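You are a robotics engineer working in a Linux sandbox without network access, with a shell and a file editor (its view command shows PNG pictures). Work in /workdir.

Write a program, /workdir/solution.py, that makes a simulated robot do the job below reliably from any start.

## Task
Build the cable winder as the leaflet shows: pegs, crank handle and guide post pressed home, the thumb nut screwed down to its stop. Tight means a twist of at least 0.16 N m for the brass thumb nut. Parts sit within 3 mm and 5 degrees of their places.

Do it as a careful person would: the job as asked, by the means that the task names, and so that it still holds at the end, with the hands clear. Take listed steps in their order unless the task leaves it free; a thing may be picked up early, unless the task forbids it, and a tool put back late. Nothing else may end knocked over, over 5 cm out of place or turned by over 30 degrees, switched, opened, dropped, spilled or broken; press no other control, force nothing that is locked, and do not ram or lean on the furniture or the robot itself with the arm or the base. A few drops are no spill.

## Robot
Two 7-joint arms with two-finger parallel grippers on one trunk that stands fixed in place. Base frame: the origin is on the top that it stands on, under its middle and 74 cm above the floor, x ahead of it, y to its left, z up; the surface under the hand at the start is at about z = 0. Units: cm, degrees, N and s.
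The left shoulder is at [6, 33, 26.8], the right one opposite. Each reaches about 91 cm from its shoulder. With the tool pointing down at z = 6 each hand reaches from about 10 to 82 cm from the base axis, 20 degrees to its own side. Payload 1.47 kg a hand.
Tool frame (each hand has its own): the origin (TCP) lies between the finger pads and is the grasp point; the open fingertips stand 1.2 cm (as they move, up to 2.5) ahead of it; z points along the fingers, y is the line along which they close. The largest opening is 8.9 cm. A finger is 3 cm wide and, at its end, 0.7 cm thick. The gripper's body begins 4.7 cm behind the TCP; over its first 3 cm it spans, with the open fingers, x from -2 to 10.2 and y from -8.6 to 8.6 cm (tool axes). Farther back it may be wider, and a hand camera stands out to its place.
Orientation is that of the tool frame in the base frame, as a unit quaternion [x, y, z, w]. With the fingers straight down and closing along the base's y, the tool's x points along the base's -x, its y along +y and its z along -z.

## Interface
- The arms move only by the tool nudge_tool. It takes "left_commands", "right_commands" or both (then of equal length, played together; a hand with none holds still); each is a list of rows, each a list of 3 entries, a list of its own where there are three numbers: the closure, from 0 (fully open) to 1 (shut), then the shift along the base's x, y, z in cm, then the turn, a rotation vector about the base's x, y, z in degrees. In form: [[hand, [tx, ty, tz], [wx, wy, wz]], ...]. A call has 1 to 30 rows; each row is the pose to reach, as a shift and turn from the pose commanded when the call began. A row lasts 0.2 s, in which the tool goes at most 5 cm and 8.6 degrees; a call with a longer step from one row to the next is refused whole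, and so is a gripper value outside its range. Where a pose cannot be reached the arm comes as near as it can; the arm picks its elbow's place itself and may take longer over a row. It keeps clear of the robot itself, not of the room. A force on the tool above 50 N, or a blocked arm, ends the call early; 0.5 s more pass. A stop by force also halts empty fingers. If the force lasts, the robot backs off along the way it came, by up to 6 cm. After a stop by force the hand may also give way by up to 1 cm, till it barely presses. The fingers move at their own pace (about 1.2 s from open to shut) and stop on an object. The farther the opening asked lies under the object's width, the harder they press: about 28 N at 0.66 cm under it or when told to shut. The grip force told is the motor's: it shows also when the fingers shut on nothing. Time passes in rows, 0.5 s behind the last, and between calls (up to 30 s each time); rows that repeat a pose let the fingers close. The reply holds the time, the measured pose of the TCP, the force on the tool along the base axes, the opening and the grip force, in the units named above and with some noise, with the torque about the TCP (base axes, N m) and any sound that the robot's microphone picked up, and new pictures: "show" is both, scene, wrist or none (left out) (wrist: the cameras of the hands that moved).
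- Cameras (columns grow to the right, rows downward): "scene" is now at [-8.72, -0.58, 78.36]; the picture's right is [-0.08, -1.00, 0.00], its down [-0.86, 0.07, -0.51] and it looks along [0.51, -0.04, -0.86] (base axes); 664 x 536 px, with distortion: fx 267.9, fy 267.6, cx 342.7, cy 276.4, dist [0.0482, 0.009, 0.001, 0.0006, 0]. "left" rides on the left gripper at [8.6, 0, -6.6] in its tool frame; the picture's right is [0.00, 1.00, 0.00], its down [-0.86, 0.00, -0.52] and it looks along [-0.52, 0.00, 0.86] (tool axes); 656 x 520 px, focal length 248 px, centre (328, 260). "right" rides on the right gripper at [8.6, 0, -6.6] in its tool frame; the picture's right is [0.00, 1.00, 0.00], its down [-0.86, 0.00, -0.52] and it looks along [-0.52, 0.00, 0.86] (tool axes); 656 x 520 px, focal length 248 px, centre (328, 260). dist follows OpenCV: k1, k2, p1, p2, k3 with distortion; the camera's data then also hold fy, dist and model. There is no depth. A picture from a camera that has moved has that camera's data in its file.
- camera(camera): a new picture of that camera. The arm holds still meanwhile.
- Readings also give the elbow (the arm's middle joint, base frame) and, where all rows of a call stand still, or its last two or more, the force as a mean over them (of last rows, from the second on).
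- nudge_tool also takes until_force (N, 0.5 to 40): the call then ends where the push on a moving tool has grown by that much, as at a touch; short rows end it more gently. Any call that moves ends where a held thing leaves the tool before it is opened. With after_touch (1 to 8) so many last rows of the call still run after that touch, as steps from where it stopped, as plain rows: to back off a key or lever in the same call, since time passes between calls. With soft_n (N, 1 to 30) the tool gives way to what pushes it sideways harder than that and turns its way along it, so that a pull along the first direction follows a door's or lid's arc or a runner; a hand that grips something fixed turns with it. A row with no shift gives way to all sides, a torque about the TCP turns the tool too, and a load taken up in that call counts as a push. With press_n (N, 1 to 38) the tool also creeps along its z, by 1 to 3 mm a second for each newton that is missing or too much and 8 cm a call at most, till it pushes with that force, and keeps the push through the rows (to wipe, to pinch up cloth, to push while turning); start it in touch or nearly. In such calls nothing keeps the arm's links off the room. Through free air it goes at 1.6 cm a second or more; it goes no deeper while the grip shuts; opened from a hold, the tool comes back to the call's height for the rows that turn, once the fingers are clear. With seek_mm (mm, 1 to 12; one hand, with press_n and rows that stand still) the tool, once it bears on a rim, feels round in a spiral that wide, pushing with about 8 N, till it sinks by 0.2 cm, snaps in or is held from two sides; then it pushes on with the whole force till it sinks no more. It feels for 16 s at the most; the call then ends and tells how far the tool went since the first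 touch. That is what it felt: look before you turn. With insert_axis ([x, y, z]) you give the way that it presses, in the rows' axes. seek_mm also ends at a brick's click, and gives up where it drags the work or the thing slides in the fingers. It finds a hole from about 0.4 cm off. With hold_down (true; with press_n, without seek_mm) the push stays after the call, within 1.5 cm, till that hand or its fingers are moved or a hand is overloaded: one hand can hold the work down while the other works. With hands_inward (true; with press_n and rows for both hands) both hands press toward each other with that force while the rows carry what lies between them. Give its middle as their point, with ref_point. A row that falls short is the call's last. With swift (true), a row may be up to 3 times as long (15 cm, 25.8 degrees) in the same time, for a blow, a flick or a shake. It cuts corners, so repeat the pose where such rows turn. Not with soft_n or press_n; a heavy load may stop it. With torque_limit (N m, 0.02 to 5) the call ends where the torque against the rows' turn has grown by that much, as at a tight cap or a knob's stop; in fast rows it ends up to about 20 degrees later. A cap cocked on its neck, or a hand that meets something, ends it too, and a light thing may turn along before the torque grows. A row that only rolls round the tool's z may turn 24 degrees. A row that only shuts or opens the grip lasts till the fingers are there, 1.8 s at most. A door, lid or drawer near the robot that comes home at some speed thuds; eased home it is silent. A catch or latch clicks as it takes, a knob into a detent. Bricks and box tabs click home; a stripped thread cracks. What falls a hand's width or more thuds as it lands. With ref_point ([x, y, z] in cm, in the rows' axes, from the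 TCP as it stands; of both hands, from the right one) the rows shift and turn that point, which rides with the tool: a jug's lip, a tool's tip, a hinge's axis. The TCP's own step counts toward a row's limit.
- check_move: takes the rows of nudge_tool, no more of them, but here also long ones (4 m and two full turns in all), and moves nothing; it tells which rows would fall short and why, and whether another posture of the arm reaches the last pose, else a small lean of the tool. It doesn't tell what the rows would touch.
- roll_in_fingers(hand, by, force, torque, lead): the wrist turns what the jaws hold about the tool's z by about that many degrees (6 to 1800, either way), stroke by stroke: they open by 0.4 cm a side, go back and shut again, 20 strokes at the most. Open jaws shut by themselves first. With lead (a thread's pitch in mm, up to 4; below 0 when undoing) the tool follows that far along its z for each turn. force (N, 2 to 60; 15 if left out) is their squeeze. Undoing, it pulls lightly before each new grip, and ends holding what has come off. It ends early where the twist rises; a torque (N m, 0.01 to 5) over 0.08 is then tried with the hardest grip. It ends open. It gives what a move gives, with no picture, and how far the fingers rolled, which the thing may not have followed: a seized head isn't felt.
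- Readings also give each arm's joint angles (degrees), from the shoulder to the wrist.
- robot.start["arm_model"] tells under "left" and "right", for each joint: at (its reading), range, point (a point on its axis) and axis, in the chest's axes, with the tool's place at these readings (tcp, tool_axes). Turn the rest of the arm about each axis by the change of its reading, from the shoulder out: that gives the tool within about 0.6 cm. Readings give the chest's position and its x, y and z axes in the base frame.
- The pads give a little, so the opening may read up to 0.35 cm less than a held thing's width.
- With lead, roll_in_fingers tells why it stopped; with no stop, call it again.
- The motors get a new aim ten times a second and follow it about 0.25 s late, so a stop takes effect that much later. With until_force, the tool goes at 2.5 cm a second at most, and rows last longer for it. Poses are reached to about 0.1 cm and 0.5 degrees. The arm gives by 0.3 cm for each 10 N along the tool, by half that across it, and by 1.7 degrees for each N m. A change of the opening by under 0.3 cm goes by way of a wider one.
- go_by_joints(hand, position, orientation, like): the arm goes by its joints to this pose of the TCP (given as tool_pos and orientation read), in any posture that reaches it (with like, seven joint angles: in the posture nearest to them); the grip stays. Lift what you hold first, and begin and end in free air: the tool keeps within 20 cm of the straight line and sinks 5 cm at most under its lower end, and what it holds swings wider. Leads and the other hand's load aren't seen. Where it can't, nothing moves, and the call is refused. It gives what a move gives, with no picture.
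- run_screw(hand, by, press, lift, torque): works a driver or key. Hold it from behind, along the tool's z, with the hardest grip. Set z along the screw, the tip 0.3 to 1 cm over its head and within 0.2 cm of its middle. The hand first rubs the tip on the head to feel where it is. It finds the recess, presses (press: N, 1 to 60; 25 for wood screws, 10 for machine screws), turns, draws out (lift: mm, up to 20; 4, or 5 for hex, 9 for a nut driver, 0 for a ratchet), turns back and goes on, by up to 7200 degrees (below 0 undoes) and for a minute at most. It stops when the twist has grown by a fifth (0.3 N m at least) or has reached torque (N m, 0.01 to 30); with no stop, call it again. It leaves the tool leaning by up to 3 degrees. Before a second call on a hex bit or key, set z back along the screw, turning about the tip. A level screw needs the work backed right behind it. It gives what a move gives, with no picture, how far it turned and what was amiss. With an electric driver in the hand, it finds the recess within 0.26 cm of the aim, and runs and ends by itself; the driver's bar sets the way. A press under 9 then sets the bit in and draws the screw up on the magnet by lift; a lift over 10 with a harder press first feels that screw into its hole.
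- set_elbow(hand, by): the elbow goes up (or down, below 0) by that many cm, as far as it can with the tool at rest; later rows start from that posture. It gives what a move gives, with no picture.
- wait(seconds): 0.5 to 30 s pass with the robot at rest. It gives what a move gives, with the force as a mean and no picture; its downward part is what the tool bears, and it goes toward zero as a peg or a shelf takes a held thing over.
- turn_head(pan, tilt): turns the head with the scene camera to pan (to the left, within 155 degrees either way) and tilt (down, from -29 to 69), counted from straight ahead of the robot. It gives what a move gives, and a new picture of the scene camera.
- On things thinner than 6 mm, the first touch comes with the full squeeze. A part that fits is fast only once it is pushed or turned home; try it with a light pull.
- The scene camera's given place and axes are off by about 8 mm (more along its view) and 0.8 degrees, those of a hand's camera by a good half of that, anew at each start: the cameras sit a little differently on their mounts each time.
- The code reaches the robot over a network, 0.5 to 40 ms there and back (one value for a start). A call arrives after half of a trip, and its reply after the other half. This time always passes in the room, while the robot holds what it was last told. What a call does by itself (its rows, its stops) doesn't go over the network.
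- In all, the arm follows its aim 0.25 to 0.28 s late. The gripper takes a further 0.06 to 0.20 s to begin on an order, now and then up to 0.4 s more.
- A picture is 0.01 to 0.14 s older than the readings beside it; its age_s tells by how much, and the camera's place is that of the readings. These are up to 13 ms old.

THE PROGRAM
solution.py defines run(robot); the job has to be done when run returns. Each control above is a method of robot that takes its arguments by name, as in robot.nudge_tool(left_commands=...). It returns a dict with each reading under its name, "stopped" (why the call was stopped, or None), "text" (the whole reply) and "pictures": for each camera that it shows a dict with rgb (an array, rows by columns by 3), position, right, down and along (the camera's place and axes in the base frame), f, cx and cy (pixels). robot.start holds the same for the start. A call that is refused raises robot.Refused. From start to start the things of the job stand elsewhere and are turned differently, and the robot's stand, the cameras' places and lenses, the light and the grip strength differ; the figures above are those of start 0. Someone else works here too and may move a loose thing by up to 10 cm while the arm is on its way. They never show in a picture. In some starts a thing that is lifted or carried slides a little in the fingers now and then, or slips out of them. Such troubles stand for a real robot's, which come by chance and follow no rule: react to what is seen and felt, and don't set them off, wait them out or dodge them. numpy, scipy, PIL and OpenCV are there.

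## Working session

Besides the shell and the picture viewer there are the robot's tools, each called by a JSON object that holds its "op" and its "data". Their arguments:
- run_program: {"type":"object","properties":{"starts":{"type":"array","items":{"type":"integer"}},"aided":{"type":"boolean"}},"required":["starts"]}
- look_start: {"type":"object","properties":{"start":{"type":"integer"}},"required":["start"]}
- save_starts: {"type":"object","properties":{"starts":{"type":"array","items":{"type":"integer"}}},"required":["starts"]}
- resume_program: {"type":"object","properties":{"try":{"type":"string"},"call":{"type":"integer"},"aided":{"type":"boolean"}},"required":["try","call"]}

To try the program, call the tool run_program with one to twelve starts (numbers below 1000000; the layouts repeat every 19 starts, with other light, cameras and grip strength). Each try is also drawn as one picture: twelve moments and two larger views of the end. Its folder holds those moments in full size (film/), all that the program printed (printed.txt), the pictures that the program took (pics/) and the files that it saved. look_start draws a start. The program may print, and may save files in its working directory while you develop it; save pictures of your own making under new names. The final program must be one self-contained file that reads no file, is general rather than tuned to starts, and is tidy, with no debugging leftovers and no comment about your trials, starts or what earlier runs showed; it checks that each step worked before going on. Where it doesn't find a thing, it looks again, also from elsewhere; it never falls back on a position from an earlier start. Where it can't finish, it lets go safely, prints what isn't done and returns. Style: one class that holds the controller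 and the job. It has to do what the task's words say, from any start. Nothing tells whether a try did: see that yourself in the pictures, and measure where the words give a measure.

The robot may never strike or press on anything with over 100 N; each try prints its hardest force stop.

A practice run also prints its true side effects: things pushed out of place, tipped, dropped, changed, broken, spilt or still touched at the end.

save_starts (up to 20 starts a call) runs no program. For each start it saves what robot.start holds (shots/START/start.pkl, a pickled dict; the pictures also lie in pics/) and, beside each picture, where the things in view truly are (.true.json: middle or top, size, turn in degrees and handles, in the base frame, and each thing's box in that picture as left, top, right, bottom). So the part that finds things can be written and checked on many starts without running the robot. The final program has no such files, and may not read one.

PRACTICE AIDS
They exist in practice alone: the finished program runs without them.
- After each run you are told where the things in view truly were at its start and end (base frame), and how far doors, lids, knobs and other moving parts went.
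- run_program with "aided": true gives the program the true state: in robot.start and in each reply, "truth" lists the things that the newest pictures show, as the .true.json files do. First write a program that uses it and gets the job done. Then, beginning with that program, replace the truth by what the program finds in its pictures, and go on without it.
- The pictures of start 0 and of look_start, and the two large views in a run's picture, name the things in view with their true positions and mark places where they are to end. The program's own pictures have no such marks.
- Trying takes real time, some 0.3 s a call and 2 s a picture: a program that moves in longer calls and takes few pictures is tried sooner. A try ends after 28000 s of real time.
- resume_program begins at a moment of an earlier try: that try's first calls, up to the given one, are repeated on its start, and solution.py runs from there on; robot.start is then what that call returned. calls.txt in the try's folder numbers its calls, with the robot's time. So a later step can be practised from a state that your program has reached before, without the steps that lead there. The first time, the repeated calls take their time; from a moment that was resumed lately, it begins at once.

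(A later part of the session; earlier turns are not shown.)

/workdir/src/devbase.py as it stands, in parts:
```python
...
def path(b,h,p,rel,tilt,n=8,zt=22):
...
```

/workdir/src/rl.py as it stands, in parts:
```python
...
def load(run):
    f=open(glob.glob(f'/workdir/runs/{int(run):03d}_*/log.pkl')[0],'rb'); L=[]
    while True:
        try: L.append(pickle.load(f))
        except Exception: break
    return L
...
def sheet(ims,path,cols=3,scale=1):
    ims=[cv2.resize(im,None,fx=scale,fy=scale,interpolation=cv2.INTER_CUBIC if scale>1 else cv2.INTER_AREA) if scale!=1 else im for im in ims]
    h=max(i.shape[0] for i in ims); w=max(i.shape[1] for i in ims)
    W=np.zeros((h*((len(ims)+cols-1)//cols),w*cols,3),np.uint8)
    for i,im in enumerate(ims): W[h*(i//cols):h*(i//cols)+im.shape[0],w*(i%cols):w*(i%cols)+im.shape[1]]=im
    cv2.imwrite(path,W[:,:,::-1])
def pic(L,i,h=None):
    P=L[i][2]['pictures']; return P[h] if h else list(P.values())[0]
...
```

{"op": "run_program", "data": {"starts": [0], "aided": true}}

```text
start 0: the program ran to its end; ended at 62 s after 532 calls; force stops 0; side effects: none; picture: runs/005_start0/film.png
truly, at the start (base frame, cm): winder foot middle [32.9, -4.5, 5.8], turned -105.0 degrees; orange bearing ring middle [21.5, 5.0, 0.6], turned -130.0 degrees; blue disc middle [18.6, 13.9, 1.6], turned 94.0 degrees; yellow disc middle [33.5, 13.2, 1.3], turned -67.0 degrees; winding peg middle [15.9, -20.3, 2.7], turned 177.0 degrees; winding peg middle [39.0, -16.5, 2.7], turned 4.0 degrees; winding peg middle [21.9, -21.5, 2.7], turned -85.0 degrees; winding peg middle [19.5, -30.3, 2.7], turned 29.0 degrees; brass thumb nut middle [28.7, 25.9, 0.7], turned 137.0 degrees; red crank handle middle [39.2,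 -31.5, 2.7], turned 130.0 degrees; black guide post middle [14.7, -5.5, 3.6], turned 97.0 degrees; peg block middle [31.5, -24.5, 0.9], turned -90.0 degrees; cable winder leaflet middle [61.3, -5.7, 13.3], turned -89.0 degrees; black fuse cap middle [41.5, 28.5, 1.3], turned 90.0 degrees; ceramic fuse middle [42.8, 35.5, 2.0], turned 90.0 degrees; light switch rocker middle [73.5, -47.0, 45.3], turned to 7.0 degrees (shut -7.0, open 7.0)
truly, at the end (base frame, cm): winder foot middle [32.9, -4.5, 5.8], turned -105.0 degrees; orange bearing ring middle [21.5, 5.0, 0.6], turned -130.0 degrees; blue disc middle [18.6, 13.9, 1.6], turned 94.0 degrees; yellow disc middle [33.5, 13.2, 1.3], turned -67.0 degrees; winding peg middle [15.9, -20.3, 2.7], turned 177.0 degrees; winding peg middle [39.0, -16.5, 2.7], turned 4.0 degrees; winding peg middle [21.9, -21.5, 2.7], turned -85.0 degrees; winding peg middle [19.5, -30.3, 2.7], turned 29.0 degrees; brass thumb nut middle [28.7, 25.9, 0.7], turned 137.0 degrees; red crank handle middle [39.2, -31.5, 2.7], turned 130.0 degrees; black guide post middle [14.7, -5.5, 3.6], turned 97.0 degrees; peg block middle [31.5, -24.5, 0.9], turned -90.0 degrees; silver battery charger middle [39.8, 51.0, 3.4], turned 90.0 degrees; cable winder leaflet middle [61.3, -5.7, 13.3], turned -89.0 degrees; plug block middle [42.8, 56.0, 1.8], turned -90.0 degrees; green blanking plug middle [39.8, 42.0, 2.4], turned 90.0 degrees
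truly, parts that move: light switch rocker turns from -7 (shut) to 7 (open) degrees: 7 at the start, 7 to 7 on the way, 7 at the end
# right hand would fall short: row 9 (row 9: the arm would meet the other arm; short by 16.1 cm and 0.0 degrees; another posture of the arm reaches the last pose)
> right [9.8, 19.9, 4] 53 -25 aaaaaaa
# right hand would fall short: row 8, 9 (row 8: the arm would meet the other arm; short by 1.1 cm and 59.0 degrees; another posture of the arm reaches the last pose)
# right hand would fall short: row 8, 9 (row 8: the arm would meet the other arm; short by 4.2 cm and 11.0 degrees; another posture of the arm reaches the last pose)
# right hand would fall short: row 8, 9 (row 8: the arm would meet the other arm; short by 2.3 cm and 4.0 degrees; no clear posture reaches the last pose from here; it does with the tool turned by [5.0,
# right hand would fall short: row 8, 9 (row 8: the arm would meet the other arm; short by 1.5 cm and 1.0 degrees; another posture of the arm reaches the last pose)
# right hand would fall short: row 8, 9 (row 8: the arm would meet the other arm; short by 0.4 cm and 0.0 degrees; another posture of the arm reaches the last pose)
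# right hand would fall short: row 9 (row 9: the arm would meet the other arm; short by 14.5 cm and 0.0 degrees; another posture of the arm reaches the last pose)
# right hand would fall short: row 9 (row 9: the arm would meet the other arm; short by 15.3 cm and 0.0 degrees; another posture of the arm reaches the last pose)
> right [16.3, 22.3, 4] 56 0 aaaaaaa
# right hand would fall short: row 8, 9 (row 8: the arm would meet the other arm; short by 6.2 cm and 326.0 degrees; no clear posture reaches the last pose from here; it does with the tool turned by [11
# right hand would fall short: row 7, 8, 9 (row 7: the arm would meet the other arm; short by 2.0 cm and 6.0 degrees; no clear posture reaches the last pose from here; it does with the tool turned by [5
# right hand would fall short: row 8, 9 (row 8: the arm would meet the other arm; short by 3.9 cm and 7.0 degrees; no clear posture reaches the last pose from here)
# right hand would fall short: row 8, 9 (row 8: the arm would meet the other arm; short by 1.6 cm and 2.0 degrees; another posture of the arm reaches the last pose)
> right [16.3, 22.3, 4] 56 -25 aaaaOOO
> right [12.9, -0.3, 8] 33 0 OOOOOOO
> right [12.9, -0.3, 8] 33 -25 jbOOOOO
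> right [9.7, -59.8, 4.6] 27 0 OOOOOjj
> right [9.7, -59.8, 4.6] 27 -25 OOOOOjj
> right [26, -33, 3] 20 0 OOOOOOO
> right [26, -33, 3] 20 -25 jOOOOOj
> right [28, -33, 3] 22 0 OOOOOOO
> right [28, -33, 3] 22 -25 jOOOOOj
```

```bash
cd /workdir; grep '^>' runs/005_start0/printed.txt | paste - - | awk '{print $2,$3,$4,$5,"r="$6,$8,$16}'; grep '^#' runs/005_start0/printed.txt | cut -c1-200 | awk 'NR%6==0' | head; python3 - <<'E'
import sys; sys.path.insert(0,'/workdir/src')
from rl import *
L=load(5)
I=[i for i,l in enumerate(L) if l[2].get('pictures') and i]
print(I,[L[i][2]['left_joint angles'] for i in I],L[-1][2]['right_joint angles'])
sheet([pic(L,i,'left')['rgb'][::-1,::-1] for i in I[:3]]+[pic(L,i,'scene')['rgb'] for i in I[3:]],'v/a.png',3)
E
```

```text
left [13.5, -27.2, 4.6] r=61 aaaaaaa aaaaaaa
left [16.4, -27, 4.6] r=61 aaaaaaa aaarbOO
left [15.4, -21.8, 7] r=56 aaaaaaa aaaaOOO
left [19.5, -30.3, 4.6] r=65 baOaOOO aarrrOO
left [24.7, -34.4, 2.7] r=70 rOrrOOO aarrrrO
left [18.4, -44.8, 7] r=79 rrrrrrr arrrrrr
left [23.7, -36.2, 13] r=71 rrrrrrr arrrrrO
left [8.5, -19.3, 4.6] r=52 aaaaaaa aaaaaaa
left [7.9, -5, 7] r=38 bOOOOOO bbOOOOO
left [10.6, 2.5, 2.7] r=31 ObOOOOO jbOOOOO
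left [9.3, 4.4, 4.6] r=29 OOOOOOO jbObOOO
left [9.8, 19.9, 4] r=14 jbjjjbj bbOOObb
left [16.3, 22.3, 4] r=15 jjjjjjj bOOOObb
left [12.9, -0.3, 8] r=34 OOOOOOO jbOOOOO
left [45, -31, 3] r=75 rrrrrrr OrrrrrO
right [13.5, -27.2, 4.6] r=9 bbbbbbb bbbbbbb
right [16.4, -27, 4.6] r=12 bbjbjbb bbOOObb
right [15.4, -21.8, 7] r=15 jjjjjjj bOOOOOb
right [19.5, -30.3, 4.6] r=14 jbjjjbj bbOOObb
right [24.7, -34.4, 2.7] r=19 OOOOOOb jOOOOOb
right [18.4, -44.8, 7] r=17 OOOOOOO jOOOOOb
right [23.7, -36.2, 13] r=18 OOOOOOO OOOOOOj
right [23.7, -36.2, 8] r=18 OOOOOOO jOOOOOb
right [8.5, -19.3, 4.6] r=14 bbjjjjj bOOOOOb
right [2.3, -11.3, 4.6] r=22 bOObOOO bObbOOj
right [7.9, -5, 7] r=28 OOOOOOO jbbOOOO
right [10.6, 2.5, 2.7] r=36 ObOOOOO jbOOOOO
right [9.3, 4.4, 4.6] r=38 bOOOOOO bbbOOOO
right [9.8, 19.9, 4] r=53 aaaaaaa aaaaaaa
right [16.3, 22.3, 4] r=56 aaaaaaa aaaaOOO
right [12.9, -0.3, 8] r=33 OOOOOOO jbOOOOO
right [9.7, -59.8, 4.6] r=27 OOOOOjj OOOOOjj
right [26, -33, 3] r=20 OOOOOOO jOOOOOj
right [28, -33, 3] r=22 OOOOOOO jOOOOOj
# left hand would fall short: row 8, 9 (row 8: the arm would meet the other arm; short by 3.6 cm and 2.0 degrees; no clear posture reaches the last pose from here)
# left hand would fall short: row 8, 9 (row 8: the arm would meet the other arm; short by 2.7 cm and 1.0 degrees; no clear posture reaches the last pose from here)
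# left hand would fall short: row 8, 9 (row 8: the arm would meet the other arm; short by 3.5 cm and 3.0 degrees; no clear posture reaches the last pose from here; it does with the tool turned by [-12
# left hand would fall short: row 8, 9 (row 8: the arm would meet the other arm; short by 5.2 cm and 9.0 degrees; no clear posture reaches the last pose from here)
# left hand would fall short: row 8, 9 (row 8: the arm would meet the other arm; short by 1.4 cm and 0.0 degrees; another posture of the arm reaches the last pose)
# left hand would fall short: row 8, 9 (row 8: the arm would meet the other arm; short by 2.6 cm and 3.0 degrees; no clear posture reaches the last pose from here; it does with the tool turned by [-12
# left hand would fall short: row 7, 8, 9 (row 7: the arm is stretched; short by 2.0 cm and 2.0 degrees; no clear posture reaches the last pose from here; it does with the tool turned by [-25.0, 14.0,
# left hand would fall short: row 8, 9 (row 8: the arm would meet the other arm; short by 2.4 cm and 5.0 degrees; no clear posture reaches the last pose from here)
# left hand would fall short: row 7, 8, 9 (row 7: the arm is stretched; short by 6.2 cm and 12.0 degrees; no clear posture reaches the last pose from here)
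# left hand would fall short: row 7, 8, 9 (row 7: the arm would meet the other arm; short by 2.3 cm and 6.0 degrees; no clear posture reaches the last pose from here)
[14, 21, 35, 42, 56] [[37.2, 14.7, -2.3, 100.5, 21.5, 87.3, 40.7], [30.2, -15.1, -12.8, 140.8, 16.5, 77.5, 34.9], [44.8, -20.4, -7.8, 164.0, -33.6, 64.0, -30.3], [39.7, -25.7, -6.8, 139.7, -3.2, 66.0, 2.7], [0.9, -33.8, -35.3, 125.9, -19.0, 83.0, 19.0]] [38.9, -26.0, -6.4, 139.7, -2.7, 65.9, 2.3]
```

View /workdir/v/a.png

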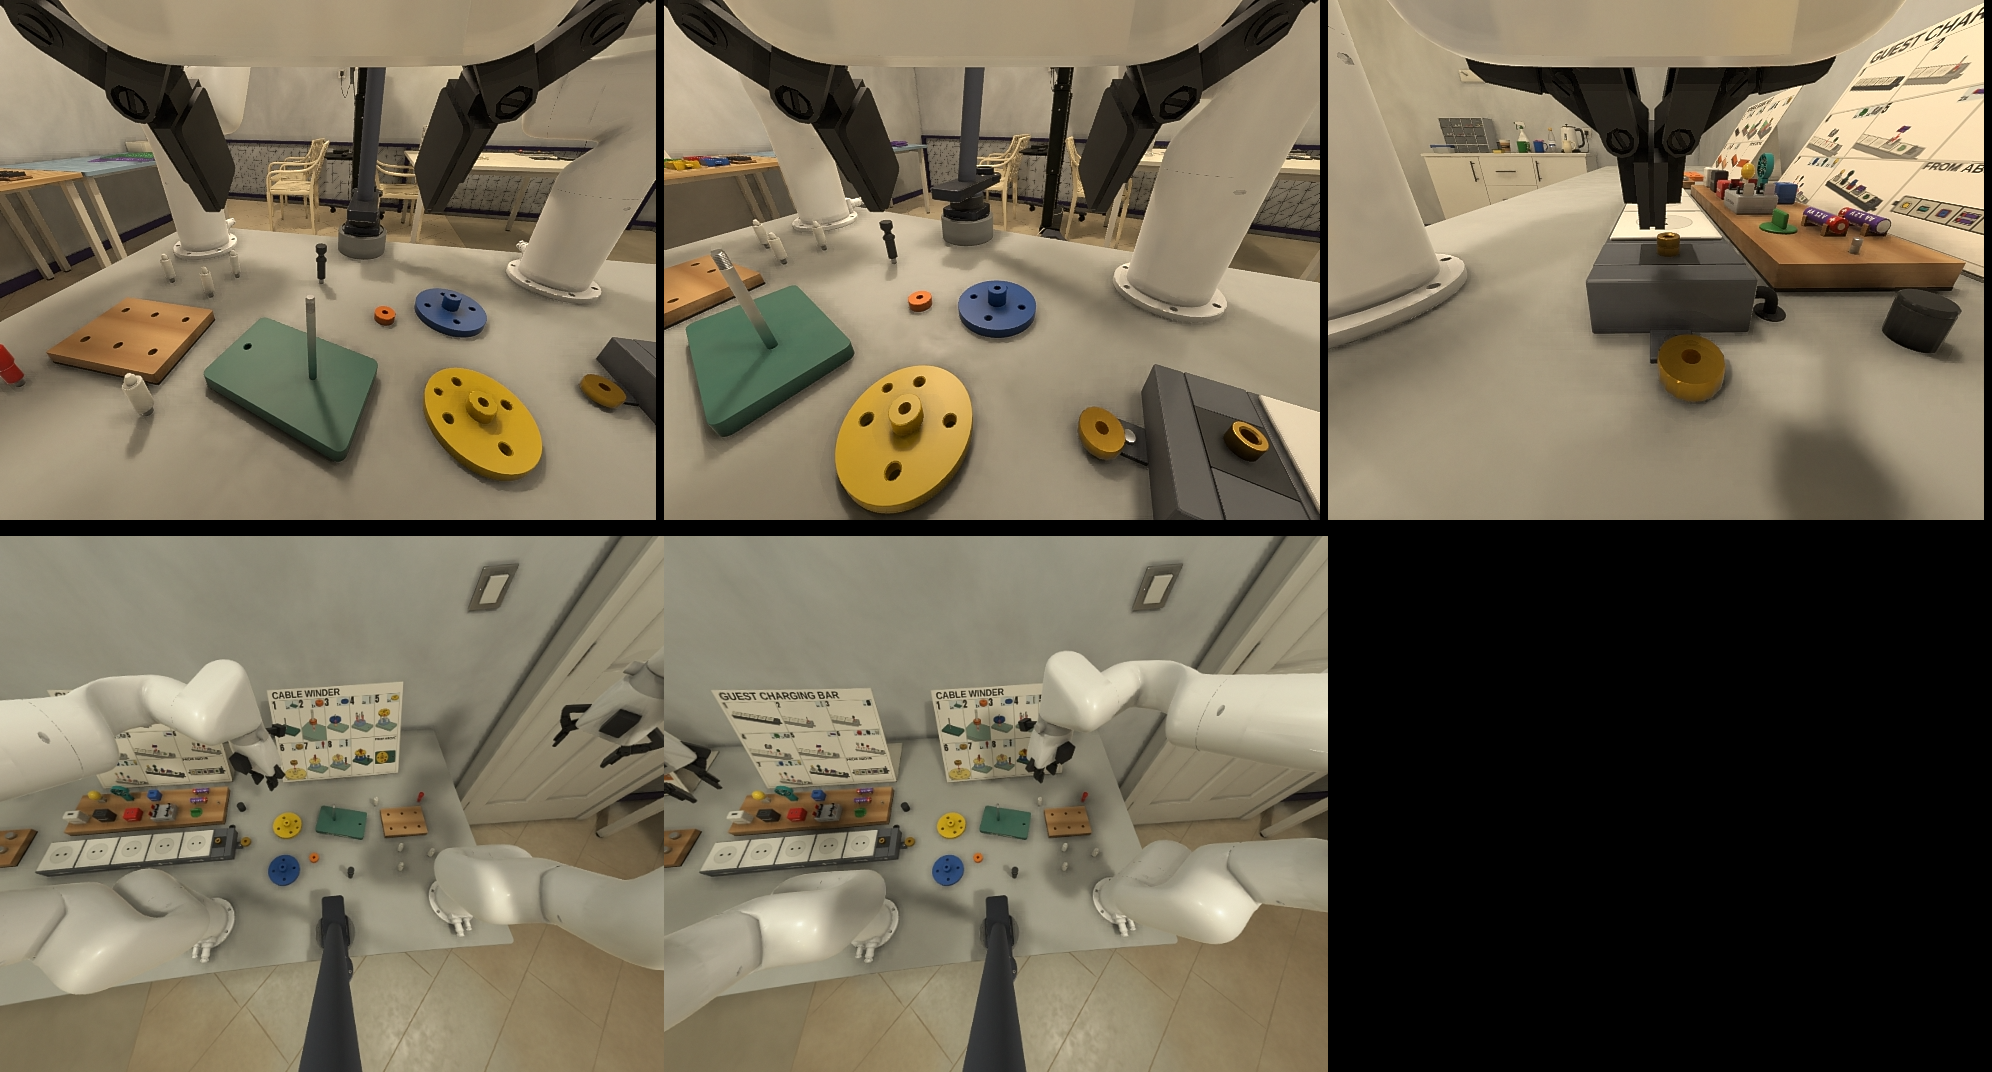

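```bash
cd /workdir; ls; ls src runs; cat src/p1_vision.py
```

```text
cams.py
lst.py
pics
runs
shots
solution.py
src
start0
t1.py
t2.py
t3.py
v
runs:
002_start0
003_start0
004_start0
005_start0

src:
__pycache__
devbase.py
dims.py
p1_vision.py
rl.py
"""Build the cable winder: ring, blue disc, four pegs, yellow disc, nut, handle, post.

Lengths are in cm, angles in degrees and forces in N.  Every part is found by fitting its
outline to the hand cameras' pictures, and the same fit calibrates those cameras.
"""
from itertools import product
from types import SimpleNamespace as Record

import cv2
import numpy as np
from scipy.spatial.transform import Rotation

# ---------------------------------------------------------------------------- the parts

# Turned outlines as (radius, height), from the underside round to the top.
PROFILE = {
    "peg": [(0, 0), (.37, 0), (.37, 1.0), (.7, 1.0), (.7, 4.26), (.39, 4.26), (.39, 4.86), (.16, 5.28), (0, 5.28)],
    "handle": [(0, 0), (.34, 0), (.34, .97), (.59, .97), (.59, 2.55), (.79, 3.15), (.79, 4.96), (.43, 5.3), (0, 5.3)],
    "post": [(0, 0), (.36, 0), (.36, 1.13), (.69, 1.13), (.69, 4.2), (.89, 4.4), (.89, 4.55), (.45, 5.2), (.45, 5.5),
             (.89, 6.0), (.89, 6.91), (.71, 7.1), (0, 7.1)],
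    "ring": [(.42, 0), (1.38, 0), (1.38, 1.18), (.42, 1.18)],
    "nut": [(.43, 0), (.8, 0), (.8, .35), (1.46, .35), (1.46, 1.41), (.43, 1.41)],
    "blue": [(.43, 0), (4.59, 0), (4.59, 1.19), (1.1, 1.19), (1.1, 3.2), (.43, 3.2)],
    "yellow": [(.43, 0), (4.6, 0), (4.6, 1.01), (1.1, 1.01), (1.1, 2.45), (.43, 2.45)],
    "foot": [(0, 1.62), (.39, 1.62), (.39, 11.35), (.2, 11.6), (0, 11.6)],
}
# Plates as (lowest x, highest x, half width, height, corner radius); the foot's origin is its axle.
PLATE = {"foot": (-5.35, 10.27, 4.81, 1.62, .8), "block": (-6.8, 6.8, 5.0, 1.8, .05)}
# Holes as (x, y, height of the mouth, radius).
PEG_HOLES = [(3, 0), (0, 3), (-3, 0), (0, -3)]
HOLES = {
    "blue": [(x, y, 1.11, .42) for x, y in PEG_HOLES],
    "yellow": [(x, y, .97, .45) for x, y in PEG_HOLES] + [(2.44, -2.44, .97, .38)],
    "foot": [(8.5, 0, 1.54, .43)],
    "block": [(x, y, 1.8, .45) for x in (-4.4, 0, 4.4) for y in (-2.6, 2.6)],
}
UP = np.array([0., 0., 1.])


# ---------------------------------------------------------------------------- geometry

def turn(vector):
    """The rotation matrix of a rotation vector in degrees."""
    return Rotation.from_rotvec(np.asarray(vector, float), degrees=True).as_matrix()


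def turn_between(start, end):
    """The rotation vector, in base axes and degrees, that takes one attitude to another."""
    return Rotation.from_matrix(end @ start.T).as_rotvec(degrees=True)


def unit(vector):
    return vector / np.maximum(np.linalg.norm(vector, axis=-1, keepdims=True), 1e-9)


def wrap(angle, period=360):
    return (angle + period / 2) % period - period / 2


def body(kind, pos, rot=None):
    return Record(kind=kind, pos=np.array(pos, float), rot=np.eye(3) if rot is None else rot)


def inside(thing, points):
    """Which points lie within a body."""
    x, y, z = np.moveaxis((points - thing.pos) @ thing.rot, -1, 0)
    within = np.zeros(x.shape, bool)
    if thing.kind in PROFILE:
        radii, heights = np.array(PROFILE[thing.kind][1:-1]).T
        limit = np.interp(z, heights + 1e-6 * np.arange(len(heights)), radii, 0, 0)
        within |= (np.hypot(x, y) < limit) & (np.hypot(x, y) >= PROFILE[thing.kind][0][0])
    if thing.kind in PLATE:
        low, high, half, top, corner = PLATE[thing.kind]
        along = np.maximum(np.abs(x - (low + high) / 2) - (high - low) / 2 + corner, 0)
        within |= (np.hypot(along, np.maximum(np.abs(y) - half + corner, 0)) < corner) & (z > 0) & (z < top)
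    return within


def circle(x, y, z, radius, count):
    """Points on a level circle, their tangents and their outward directions."""
    angle = (np.arange(count) + .5) * 2 * np.pi / count
    outward = np.stack([np.cos(angle), np.sin(angle), 0 * angle], 1)
    return np.array([x, y, z]) + radius * outward, np.cross(UP, outward), outward


def turned_edges(profile, eye):
    """The outline and the sharp rims of a turned shape, as (points, tangents, outward) triples."""
    corners = np.array(profile, float)
    steps = np.diff(corners, axis=0)
    normals = unit(np.stack([steps[:, 1], -steps[:, 0]], 1))
    reach, bearing = np.hypot(eye[0], eye[1]), np.arctan2(eye[1], eye[0])
    edges = []
    for (radius, z), step, (out, up) in zip(corners, steps, normals):
        cosine = (radius - up * (eye[2] - z) / out) / max(reach, 1e-6) if out > .3 else 2
        if abs(cosine) < .97:
            count = max(1, round(np.hypot(*step) / .2))
            for angle in bearing + np.arccos(cosine) * np.array([-1, 1]):
                plane = np.array([[np.cos(angle), np.sin(angle), 0], UP])
                points = ([radius, z] + np.outer((np.arange(count) + .5) / count, step)) @ plane
                edges.append((points, np.tile(unit(step) @ plane, (count, 1)), np.tile([out, up] @ plane, (count, 1))))
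    for (radius, z), below, above in zip(corners[1:], normals, normals[1:]):
        if below[0] * above[1] - below[1] * above[0] > .05:
            points, tangents, outward = circle(0, 0, z, radius, int(12 + 20 * radius))
            faces = [n[0] * outward + n[1] * UP for n in (below, above)]
            front = [np.sum(face * (eye - points), 1) > 0 for face in faces]
            keep = (front[0] | front[1]) if below @ above < .3 else (front[0] ^ front[1])
            edges.append((points[keep], tangents[keep], unit(faces[0] + faces[1])[keep]))
    bore, top = corners[-1]
    if bore > 0 and eye[2] > top:
        edges.append(circle(0, 0, top, bore, 16)[:2] + (np.tile(UP, (16, 1)),))
    return edges


def plate_edges(plate):
    low, high, half, top, corner = plate
    ends = np.array([[low, -half, top], [high, -half, top], [high, half, top], [low, half, top]])
    edges = []
    for start, end in zip(ends, np.roll(ends, -1, 0)):
        along = unit(end - start)
        points = start + np.outer(np.arange(corner + .2, np.linalg.norm(end - start) - corner, .4), along)
        edges.append((points, np.tile(along, (len(points), 1)), np.tile(unit(np.cross(along, UP) + UP), (len(points), 1))))
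    return edges


def model_edges(kind, eye):
    """The edges that a part shows to an eye, all in the part's own frame."""
    edges = turned_edges(PROFILE[kind], eye) if kind in PROFILE else []
    if kind in PLATE:
        edges += plate_edges(PLATE[kind])
    for x, y, z, radius in HOLES.get(kind, []):
        edges.append(circle(x, y, z, radius, 16)[:2] + (np.tile(5 * UP, (16, 1)),))
    return [np.concatenate(column) for column in zip(*edges)]


# ---------------------------------------------------------------------------- the gripper

def fingertip(opening):
    """How far the fingertips stand ahead of the TCP."""
    return float(np.interp(opening, [0, 1.3, 2.2, 3.6, 5, 6.2, 7.5, 8.9], [2.48, 2.56, 2.56, 2.5, 2.34, 2.12, 1.78, 1.28]))


def gripper_boxes(opening):
    """Fingers, links and housing as (low corner, high corner) in the tool frame."""
    tip, half = fingertip(opening), opening / 2
    side = [((-1.5, half, tip - 2.2), (1.5, half + .75, tip)),
            ((-1.55, half, tip - 3.8), (1.55, half + 1.3, tip - 2.2)),
            ((-1.8, min(half, 2.5), -4.7), (1.8, half + 2.9, tip - 3.8))]
    mirrored = [((lo[0], -hi[1], lo[2]), (hi[0], -lo[1], hi[2])) for lo, hi in side]
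    return np.array(side + mirrored + [((-2, -6 - .6 * half, -9), (2, 6 + .6 * half, -4.7)),
                                       ((-4, -5.5, -16), (3.6, 5.5, -6.2))])


# ---------------------------------------------------------------------------- pictures

def pixels(view, local):
    """The pixels of points given in a camera's own axes."""
    flat = local[..., :2] / np.maximum(local[..., 2:], .5)
    if view.dist is not None:
        square = np.sum(flat ** 2, -1, keepdims=True)
        flat = flat * (1 + view.dist[0] * square + view.dist[1] * square ** 2)
    return flat * view.focal + view.centre


def project(view, points):
    return pixels(view, (points - view.eye) @ view.axes)


def on_level(view, spots, height):
    """Where the rays through some pixels meet a level plane."""
    matrix = np.array([[view.focal[0], 0, view.centre[0]], [0, view.focal[1], view.centre[1]], [0, 0, 1]])
    flat = cv2.undistortPoints(np.array(spots, float).reshape(-1, 1, 2), matrix, view.dist)[:, 0]
    rays = np.column_stack([flat, np.ones(len(flat))]) @ view.axes.T
    return view.eye + rays * (height - view.eye[2]) / np.minimum(rays[:, 2:], -1e-3)


def sample(image, spots):
    """An image's values at fractional pixels."""
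    flat = spots.reshape(-1, 2).astype(np.float32)
    padded = np.pad(flat, ((0, -len(flat) % 1024 + 1024), (0, 0))).reshape(-1, 1024, 2)
    values = cv2.remap(image, padded, None, cv2.INTER_LINEAR, borderMode=cv2.BORDER_REPLICATE)
    return values.reshape(-1, *image.shape[2:])[:len(flat)].reshape(spots.shape[:-1] + image.shape[2:])


def in_sight(view, points, blockers=()):
    """Which points are in a picture, hidden neither by its own gripper nor by the given bodies."""
    spots = project(view, points)
    seen = ((points - view.eye) @ view.axes[:, 2] > 2) & np.all((spots > 4) & (spots < view.size - 5), 1)
    if view.hand:
        eye = (view.eye - view.tool_pos) @ view.tool_rot
        rays = (points - view.eye) @ view.tool_rot + 1e-9
        hits = (gripper_boxes(view.opening + .16)[:, :, None] - eye) / rays
        enter, leave = hits.min(1).max(-1), hits.max(1).min(-1)
        seen &= ~np.any((enter < leave) & (enter < 1) & (leave > 0), 0)
    steps = np.concatenate([np.arange(.08, 2, .12), np.arange(2, 14, .3)])
    path = points[:, None] + unit(view.eye - points)[:, None] * steps[:, None]
    for thing in blockers:
        seen &= ~inside(thing, path).any(1)
    return seen


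def visible_edges(view, thing, others=()):
    """A body's edge points in its own frame, with their pixels and their normals in the picture."""
    points, tangents, outward = model_edges(thing.kind, (view.eye - thing.pos) @ thing.rot)
    world = thing.pos + points @ thing.rot.T
    seen = in_sight(view, world + .04 * outward @ thing.rot.T, [thing, *others])
    spots = project(view, world[seen])
    along = unit(project(view, world[seen] + .01 * tangents[seen] @ thing.rot.T) - spots)
    return points[seen], spots, along[:, ::-1] * [1, -1]


def match_edges(view, spots, normals, reach):
    """For each model point, the offset along its normal to the likeliest edge, and its contrast."""
    offsets = np.arange(-reach - 1.5, reach + 1.51, .5)
    lines = spots[:, None] + normals[:, None] * offsets[:, None]
    colours = sum(sample(view.image, lines + side * normals[:, None, ::-1] * [1, -1]) for side in (-1, 0, 1)) / 3
    change = np.linalg.norm(colours[:, 2:] - colours[:, :-2], axis=-1)
    contrast = change / (np.linalg.norm(colours[:, 1:-1], axis=-1) + 40)
    middle, offsets = change[:, 1:-1], offsets[2:-2]
    peaks = (middle >= change[:, :-2]) & (middle >= change[:, 2:])
    merit = peaks * np.sqrt(contrast[:, 1:-1]) * np.exp(-.5 * (offsets / reach) ** 2)
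    best, rows = merit.argmax(1), np.arange(len(spots))
    before, peak, after = (change[rows, best + i] for i in range(3))
    shift = np.clip(.5 * (before - after) / np.minimum(before - 2 * peak + after, -1e-6), -.5, .5)
    return offsets[best] + .5 * shift, contrast[rows, best + 1] * peaks[rows, best]


def fit(scene, spread, reaches=(5, 3, 2, 1.5), others=()):
    """Fit parameters so that model edges lie on the pictures' edges.

    scene(x) lists (view, body) pairs; spread is how far each parameter is expected to be from 0.
    The result holds x, its standard errors, and for each pair the share of edge points found.
    """
    spread = np.array(spread, float)
    x = np.zeros(len(spread))
    for reach in reaches:
        targets = []
        for view, thing in scene(x):
            points, spots, normals = visible_edges(view, thing, others)
            offsets, contrast = match_edges(view, spots, normals, reach)
            targets.append((points, normals, np.sum(spots * normals, 1) + offsets, contrast))

        def misses(x):
            return np.concatenate([np.sum(project(view, thing.pos + points @ thing.rot.T) * normals, 1) - aim
                                   for (view, thing), (points, normals, aim, _) in zip(scene(x), targets)])

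        contrast = np.concatenate([target[3] for target in targets])
        miss = misses(x)
        slopes = np.stack([(misses(x + 1e-3 * axis) - miss) / 1e-3 for axis in np.eye(len(x))], 1)
        step = np.zeros(len(x))
        for width in np.geomspace(reach, max(.35, reach / 6), 6):
            weights = np.clip(contrast / .04, 0, 1) ** 2 / (1 + ((miss + slopes @ step) / width) ** 2) ** 2
            normal = slopes.T @ (slopes * weights[:, None]) + np.diag(spread ** -2)
            step = -np.linalg.solve(normal, slopes.T @ (weights * miss) + x / spread ** 2)
        x = x + step
    found = (np.abs(miss + slopes @ step) < .8) * np.clip(contrast / .02 - .5, 0, 1)
    shares = np.split(found, np.cumsum([len(target[0]) for target in targets])[:-1])
    return Record(x=x, error=np.sqrt(np.diag(np.linalg.inv(normal))), counts=np.array([len(s) for s in shares]),
                  shares=np.array([s.sum() / max(len(s), 1) for s in shares]), share=found.sum() / max(len(found), 1))


def mounted(view, correction):
    """A hand camera's view with a correction (shift and turn, in the tool's axes) of its mount."""
    return Record(**{**vars(view), "eye": view.tool_pos + view.tool_rot @ (view.mount + correction[:3]),
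                     "axes": turn(view.tool_rot @ correction[3:]) @ view.given_axes})


def make_view(reply, name, mount=None):
    picture = reply["pictures"][name]
    axes = np.array([picture["right"], picture["down"], picture["along"]], float).T
    view = Record(hand=None, rgb=picture["rgb"], eye=np.array(picture["position"], float), axes=axes, given_axes=axes,
                  image=cv2.GaussianBlur(picture["rgb"].astype(np.float32), (0, 0), .6),
                  focal=np.array([picture["f"], picture.get("fy", picture["f"])], float),
                  centre=np.array([picture["cx"], picture["cy"]], float) - .5,
                  size=np.array(picture["rgb"].shape[1::-1]),
                  dist=np.array(picture["dist"], float) if "dist" in picture else None)
    if name != "scene":
        view.hand, view.opening = name, reply[name + "_grip_width"]
        view.tool_pos = np.array(reply[name + "_tool_pos"], float)
        view.tool_rot = Rotation.from_quat(reply[name + "_orientation"]).as_matrix()
        view.mount = (view.eye - view.tool_pos) @ view.tool_rot if mount is None else mount
    return view
```

```bash
cd /workdir; cat src/devbase.py; cat src/rl.py; cat lst.py; cat solution.py
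```

```text
import numpy as np, os, sys, pickle, time
from scipy.spatial.transform import Rotation as Rot
DOWN=Rot.from_quat([0,1,0,0])
def ori(yaw=0,tilt=0):
    # tilt>0: camera up
    return Rot.from_euler('z',yaw,degrees=True)*DOWN*Rot.from_euler('y',tilt,degrees=True)
class Rec:
    def __init__(s,robot):
        s._r=robot; s.start=robot.start; s.Refused=robot.Refused; s._n=0
        s._f=open('log.pkl','wb'); pickle.dump(('start',{},robot.start),s._f)
    def __getattr__(s,name):
        f=getattr(s._r,name)
        def g(*a,**k):
            r=f(*a,**k); s._n+=1
            pickle.dump((name,k,r),s._f); s._f.flush()
            return r
        return g
class B:
    def __init__(s,robot):
        s.r=Rec(robot); s.last=robot.start; s.g={'left':0,'right':0}
        s.cmd={h:s.pose(h) for h in s.g}
    def pose(s,h):
        return np.array(s.last[h+'_tool_pos']),Rot.from_quat(s.last[h+'_orientation'])
    def go(s,h,p=None,R=None,g=None,show=None,step=4,hold=0,d=None,**k):
        p0,R0=s.cmd[h]
        R=R0 if R is None else R
        if d is not None: p=p0+d
        p=p0 if p is None else np.array(p,float)
        if g is not None: s.g[h]=g
        d=p-p0; w=np.degrees((R*R0.inv()).as_rotvec())
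        n=int(max(1,np.ceil(np.linalg.norm(d)/step),np.ceil(np.linalg.norm(w)/8)))
        rows=[[s.g[h],(d*i/n).tolist(),(w*i/n).tolist()] for i in range(1,n+1)]
        rows+=[rows[-1]]*hold
        if show: k['show']=show
        s.last=s.r.nudge_tool(**{h+'_commands':rows},**k)
        s.cmd[h]=(p,R)
        L=s.last
        if L['stopped'] or 'press_n' in k or 'soft_n' in k: s.cmd[h]=s.pose(h)
        print(s.r._n,h,np.round(p,2),L[h+'_tool_pos'],'F',L[h+'_wrist_force'],'T',L[h+'_wrist_torque'],'w',L[h+'_grip_width'],L[h+'_grip_force'],L['stopped'] or '',s.extra(L))
        return L
    def extra(s,L):
        return ' | '.join(l for l in L['text'].split('\n') if not l.startswith(('left_','right_','chest','head pan','clock','left joints','right joints')))
    def check(s,h,poses):
        p0,R0=s.cmd[h]
        rows=[[s.g[h],(np.array(p)-p0).tolist(),np.degrees((R*R0.inv()).as_rotvec()).tolist()] for p,R in poses]
        return s.r.check_move(**{h+'_commands':rows})
def tr(L,name,near=None):
    T=[t for t in L.get('truth',[]) if name in t['name']]
    if near is not None: T.sort(key=lambda t:np.linalg.norm(np.array(t['centre'])-near))
    return (T[0]['centre'],T[0]['yaw'],T[0]['tilt']) if T else None
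def settle(b,h,p,n=4):
    for i in range(n):
        e=np.array(p)-b.pose(h)[0]
        if np.abs(e).max()<.025: break
        b.go(h,d=e,hold=1)
SH={'left':np.array([6,33.]),'right':np.array([6,-33.])}; SIDE={'left':1,'right':-1}
def polar(h,p):
    d=np.array(p[:2])-SH[h]; return np.hypot(*d),np.degrees(np.arctan2(d[1],d[0]))
def path(b,h,p,rel,tilt,n=8,zt=22):
    p0,R0=b.pose(h); r0,a0=polar(h,p0); r1,a1=polar(h,p)
    y=R0.as_matrix()[:,1]; yaw0=np.degrees(np.arctan2(y[1],y[0]))-90
    t0=np.degrees(np.arcsin(R0.as_matrix()[2,0]))
    est=SIDE[h]*(180+b.last[h+'_joint angles'][6]); rel0=est+(yaw0-a0-est+180)%360-180
    out=[]
    for s in np.arange(1,n+1)/n:
        r,a=r0+s*(r1-r0),a0+s*(a1-a0)
        out.append((np.r_[SH[h]+r*np.array([np.cos(np.radians(a)),np.sin(np.radians(a))]),p0[2]+s*(max(zt,p[2])-p0[2])],ori(a+rel0+s*(SIDE[h]*rel-rel0),t0+s*(tilt-t0))))
    out.append((np.array(p,float),out[-1][1]))
    return out
def rows_of(b,h,poses):
    p0,R0=b.pose(h)
    return [[b.g[h],(np.array(p)-p0).tolist(),np.degrees((R*R0.inv()).as_rotvec()).tolist()] for p,R in poses]
def travel(b,h,p,rel,tilt=0,show=None,zt=22):
    P=path(b,h,p,rel,tilt,6,zt)
    for q,R in P[:-1]:
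        b.cmd[h]=b.pose(h); b.go(h,q,R)
    b.cmd[h]=b.pose(h); return b.go(h,*P[-1],show=show,hold=1)
import pickle, numpy as np, glob
from scipy.spatial.transform import Rotation as Rot
def load(run):
    f=open(glob.glob(f'/workdir/runs/{int(run):03d}_*/log.pkl')[0],'rb'); L=[]
    while True:
        try: L.append(pickle.load(f))
        except Exception: break
    return L
import cv2
def sheet(ims,path,cols=3,scale=1):
    ims=[cv2.resize(im,None,fx=scale,fy=scale,interpolation=cv2.INTER_CUBIC if scale>1 else cv2.INTER_AREA) if scale!=1 else im for im in ims]
    h=max(i.shape[0] for i in ims); w=max(i.shape[1] for i in ims)
    W=np.zeros((h*((len(ims)+cols-1)//cols),w*cols,3),np.uint8)
    for i,im in enumerate(ims): W[h*(i//cols):h*(i//cols)+im.shape[0],w*(i%cols):w*(i%cols)+im.shape[1]]=im
    cv2.imwrite(path,W[:,:,::-1])
def pic(L,i,h=None):
    P=L[i][2]['pictures']; return P[h] if h else list(P.values())[0]
def overlay(V,view,things,half=None,at=None,zoom=4,others=()):
    im=(255*(view.rgb/255.)**0.75).astype(np.uint8)
    if at is None:
        t=things[0]; h=max(z for r,z in V.PROFILE.get(t.kind,[(0,1)]))
        at=V.project(view,(t.pos+t.rot[:,2]*h/2)[None])[0]
    if half is None:
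        s=V.visible_edges(view,things[0])[1]
        if len(s): at=(s.min(0)+s.max(0))/2; half=int(np.max(s.max(0)-s.min(0))/2+12)
        else: half=50
    N=480; z=N/(2*half)
    M=np.array([[z,0,N/2-z*at[0]],[0,z,N/2-z*at[1]]])
    out=cv2.warpAffine(im,M,(N,N),flags=cv2.INTER_CUBIC)
    for t in things:
        for s in V.visible_edges(view,t,others)[1]:
            q=M@[s[0],s[1],1]; cv2.circle(out,(int(q[0]*16),int(q[1]*16)),20,(255,0,255) if t.kind not in('handle',) else (0,255,0),-1,cv2.LINE_AA,4)
    return out
import json,pickle
for s in range(19):
    d=pickle.load(open(f'shots/{s}/start.pkl','rb'))
    print('---',s,d['left_tool_pos'],d['right_tool_pos'],d['head pan, tilt'],d['chest position'],d['pictures']['scene']['position'])
    T={}
    for c in ['scene','left','right']:
        for t in json.load(open(f'shots/{s}/pics/000_{c}.true.json'))['things']:
            T[(t['name'],tuple(t['centre']))]=t
    for k,t in T.items():
        print('  ',t['name'],t['centre'],t.get('size'),t.get('yaw'),t.get('tilt'))
import sys; sys.path.insert(0,'/workdir/src')
from devbase import *
def run(robot):
    b=B(robot)
    travel(b,'right',[30,-58,32],180)
    travel(b,'left',[38,0,22],237,-30,'wrist')
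    travel(b,'left',[30,18,18],235,-30,'wrist')
    travel(b,'left',[33,21,16],180,0)
    b.g['left']=1
    travel(b,'left',[27,29,9],100,-35,'wrist',zt=16)
    b.g['left']=.6
    travel(b,'left',[35,15,24],180,0,'both')
    def probe(h,pts):
        for p in pts:
            for tilt in (0,-25):
                s=''
                for rel in (45,90,135,180,225,270,315):
                    r=robot.check_move(**{h+'_commands':rows_of(b,h,path(b,h,p,rel,tilt))})['text']
                    s+='O' if 'every row' in r else 'b' if 'body' in r else 'j' if 'joint' in r else 'a' if 'other arm' in r else 'r'
                    if s[-1] in 'ra': print('#',r[:200])
                print('>',h,p,round(polar(h,p)[0]),tilt,s)
    probe('left',[[13.5,-27.2,4.6],[16.4,-27,4.6],[15.4,-21.8,7],[19.5,-30.3,4.6],[24.7,-34.4,2.7],[18.4,-44.8,7],[23.7,-36.2,13],[8.5,-19.3,4.6],[7.9,-5,7],[10.6,2.5,2.7],[9.3,4.4,4.6],[9.8,19.9,4],[16.3,22.3,4],[12.9,-.3,8],[45,-31,3]])
    travel(b,'left',[30,58,32],180)
    b.g['right']=.6
    travel(b,'right',[35,-15,24],180,0,'both')
    probe('right',[[13.5,-27.2,4.6],[16.4,-27,4.6],[15.4,-21.8,7],[19.5,-30.3,4.6],[24.7,-34.4,2.7],[18.4,-44.8,7],[23.7,-36.2,13],[23.7,-36.2,8],[8.5,-19.3,4.6],[2.3,-11.3,4.6],[7.9,-5,7],[10.6,2.5,2.7],[9.3,4.4,4.6],[9.8,19.9,4],[16.3,22.3,4],[12.9,-.3,8],[9.7,-59.8,4.6],[26,-33,3],[28,-33,3]])
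```

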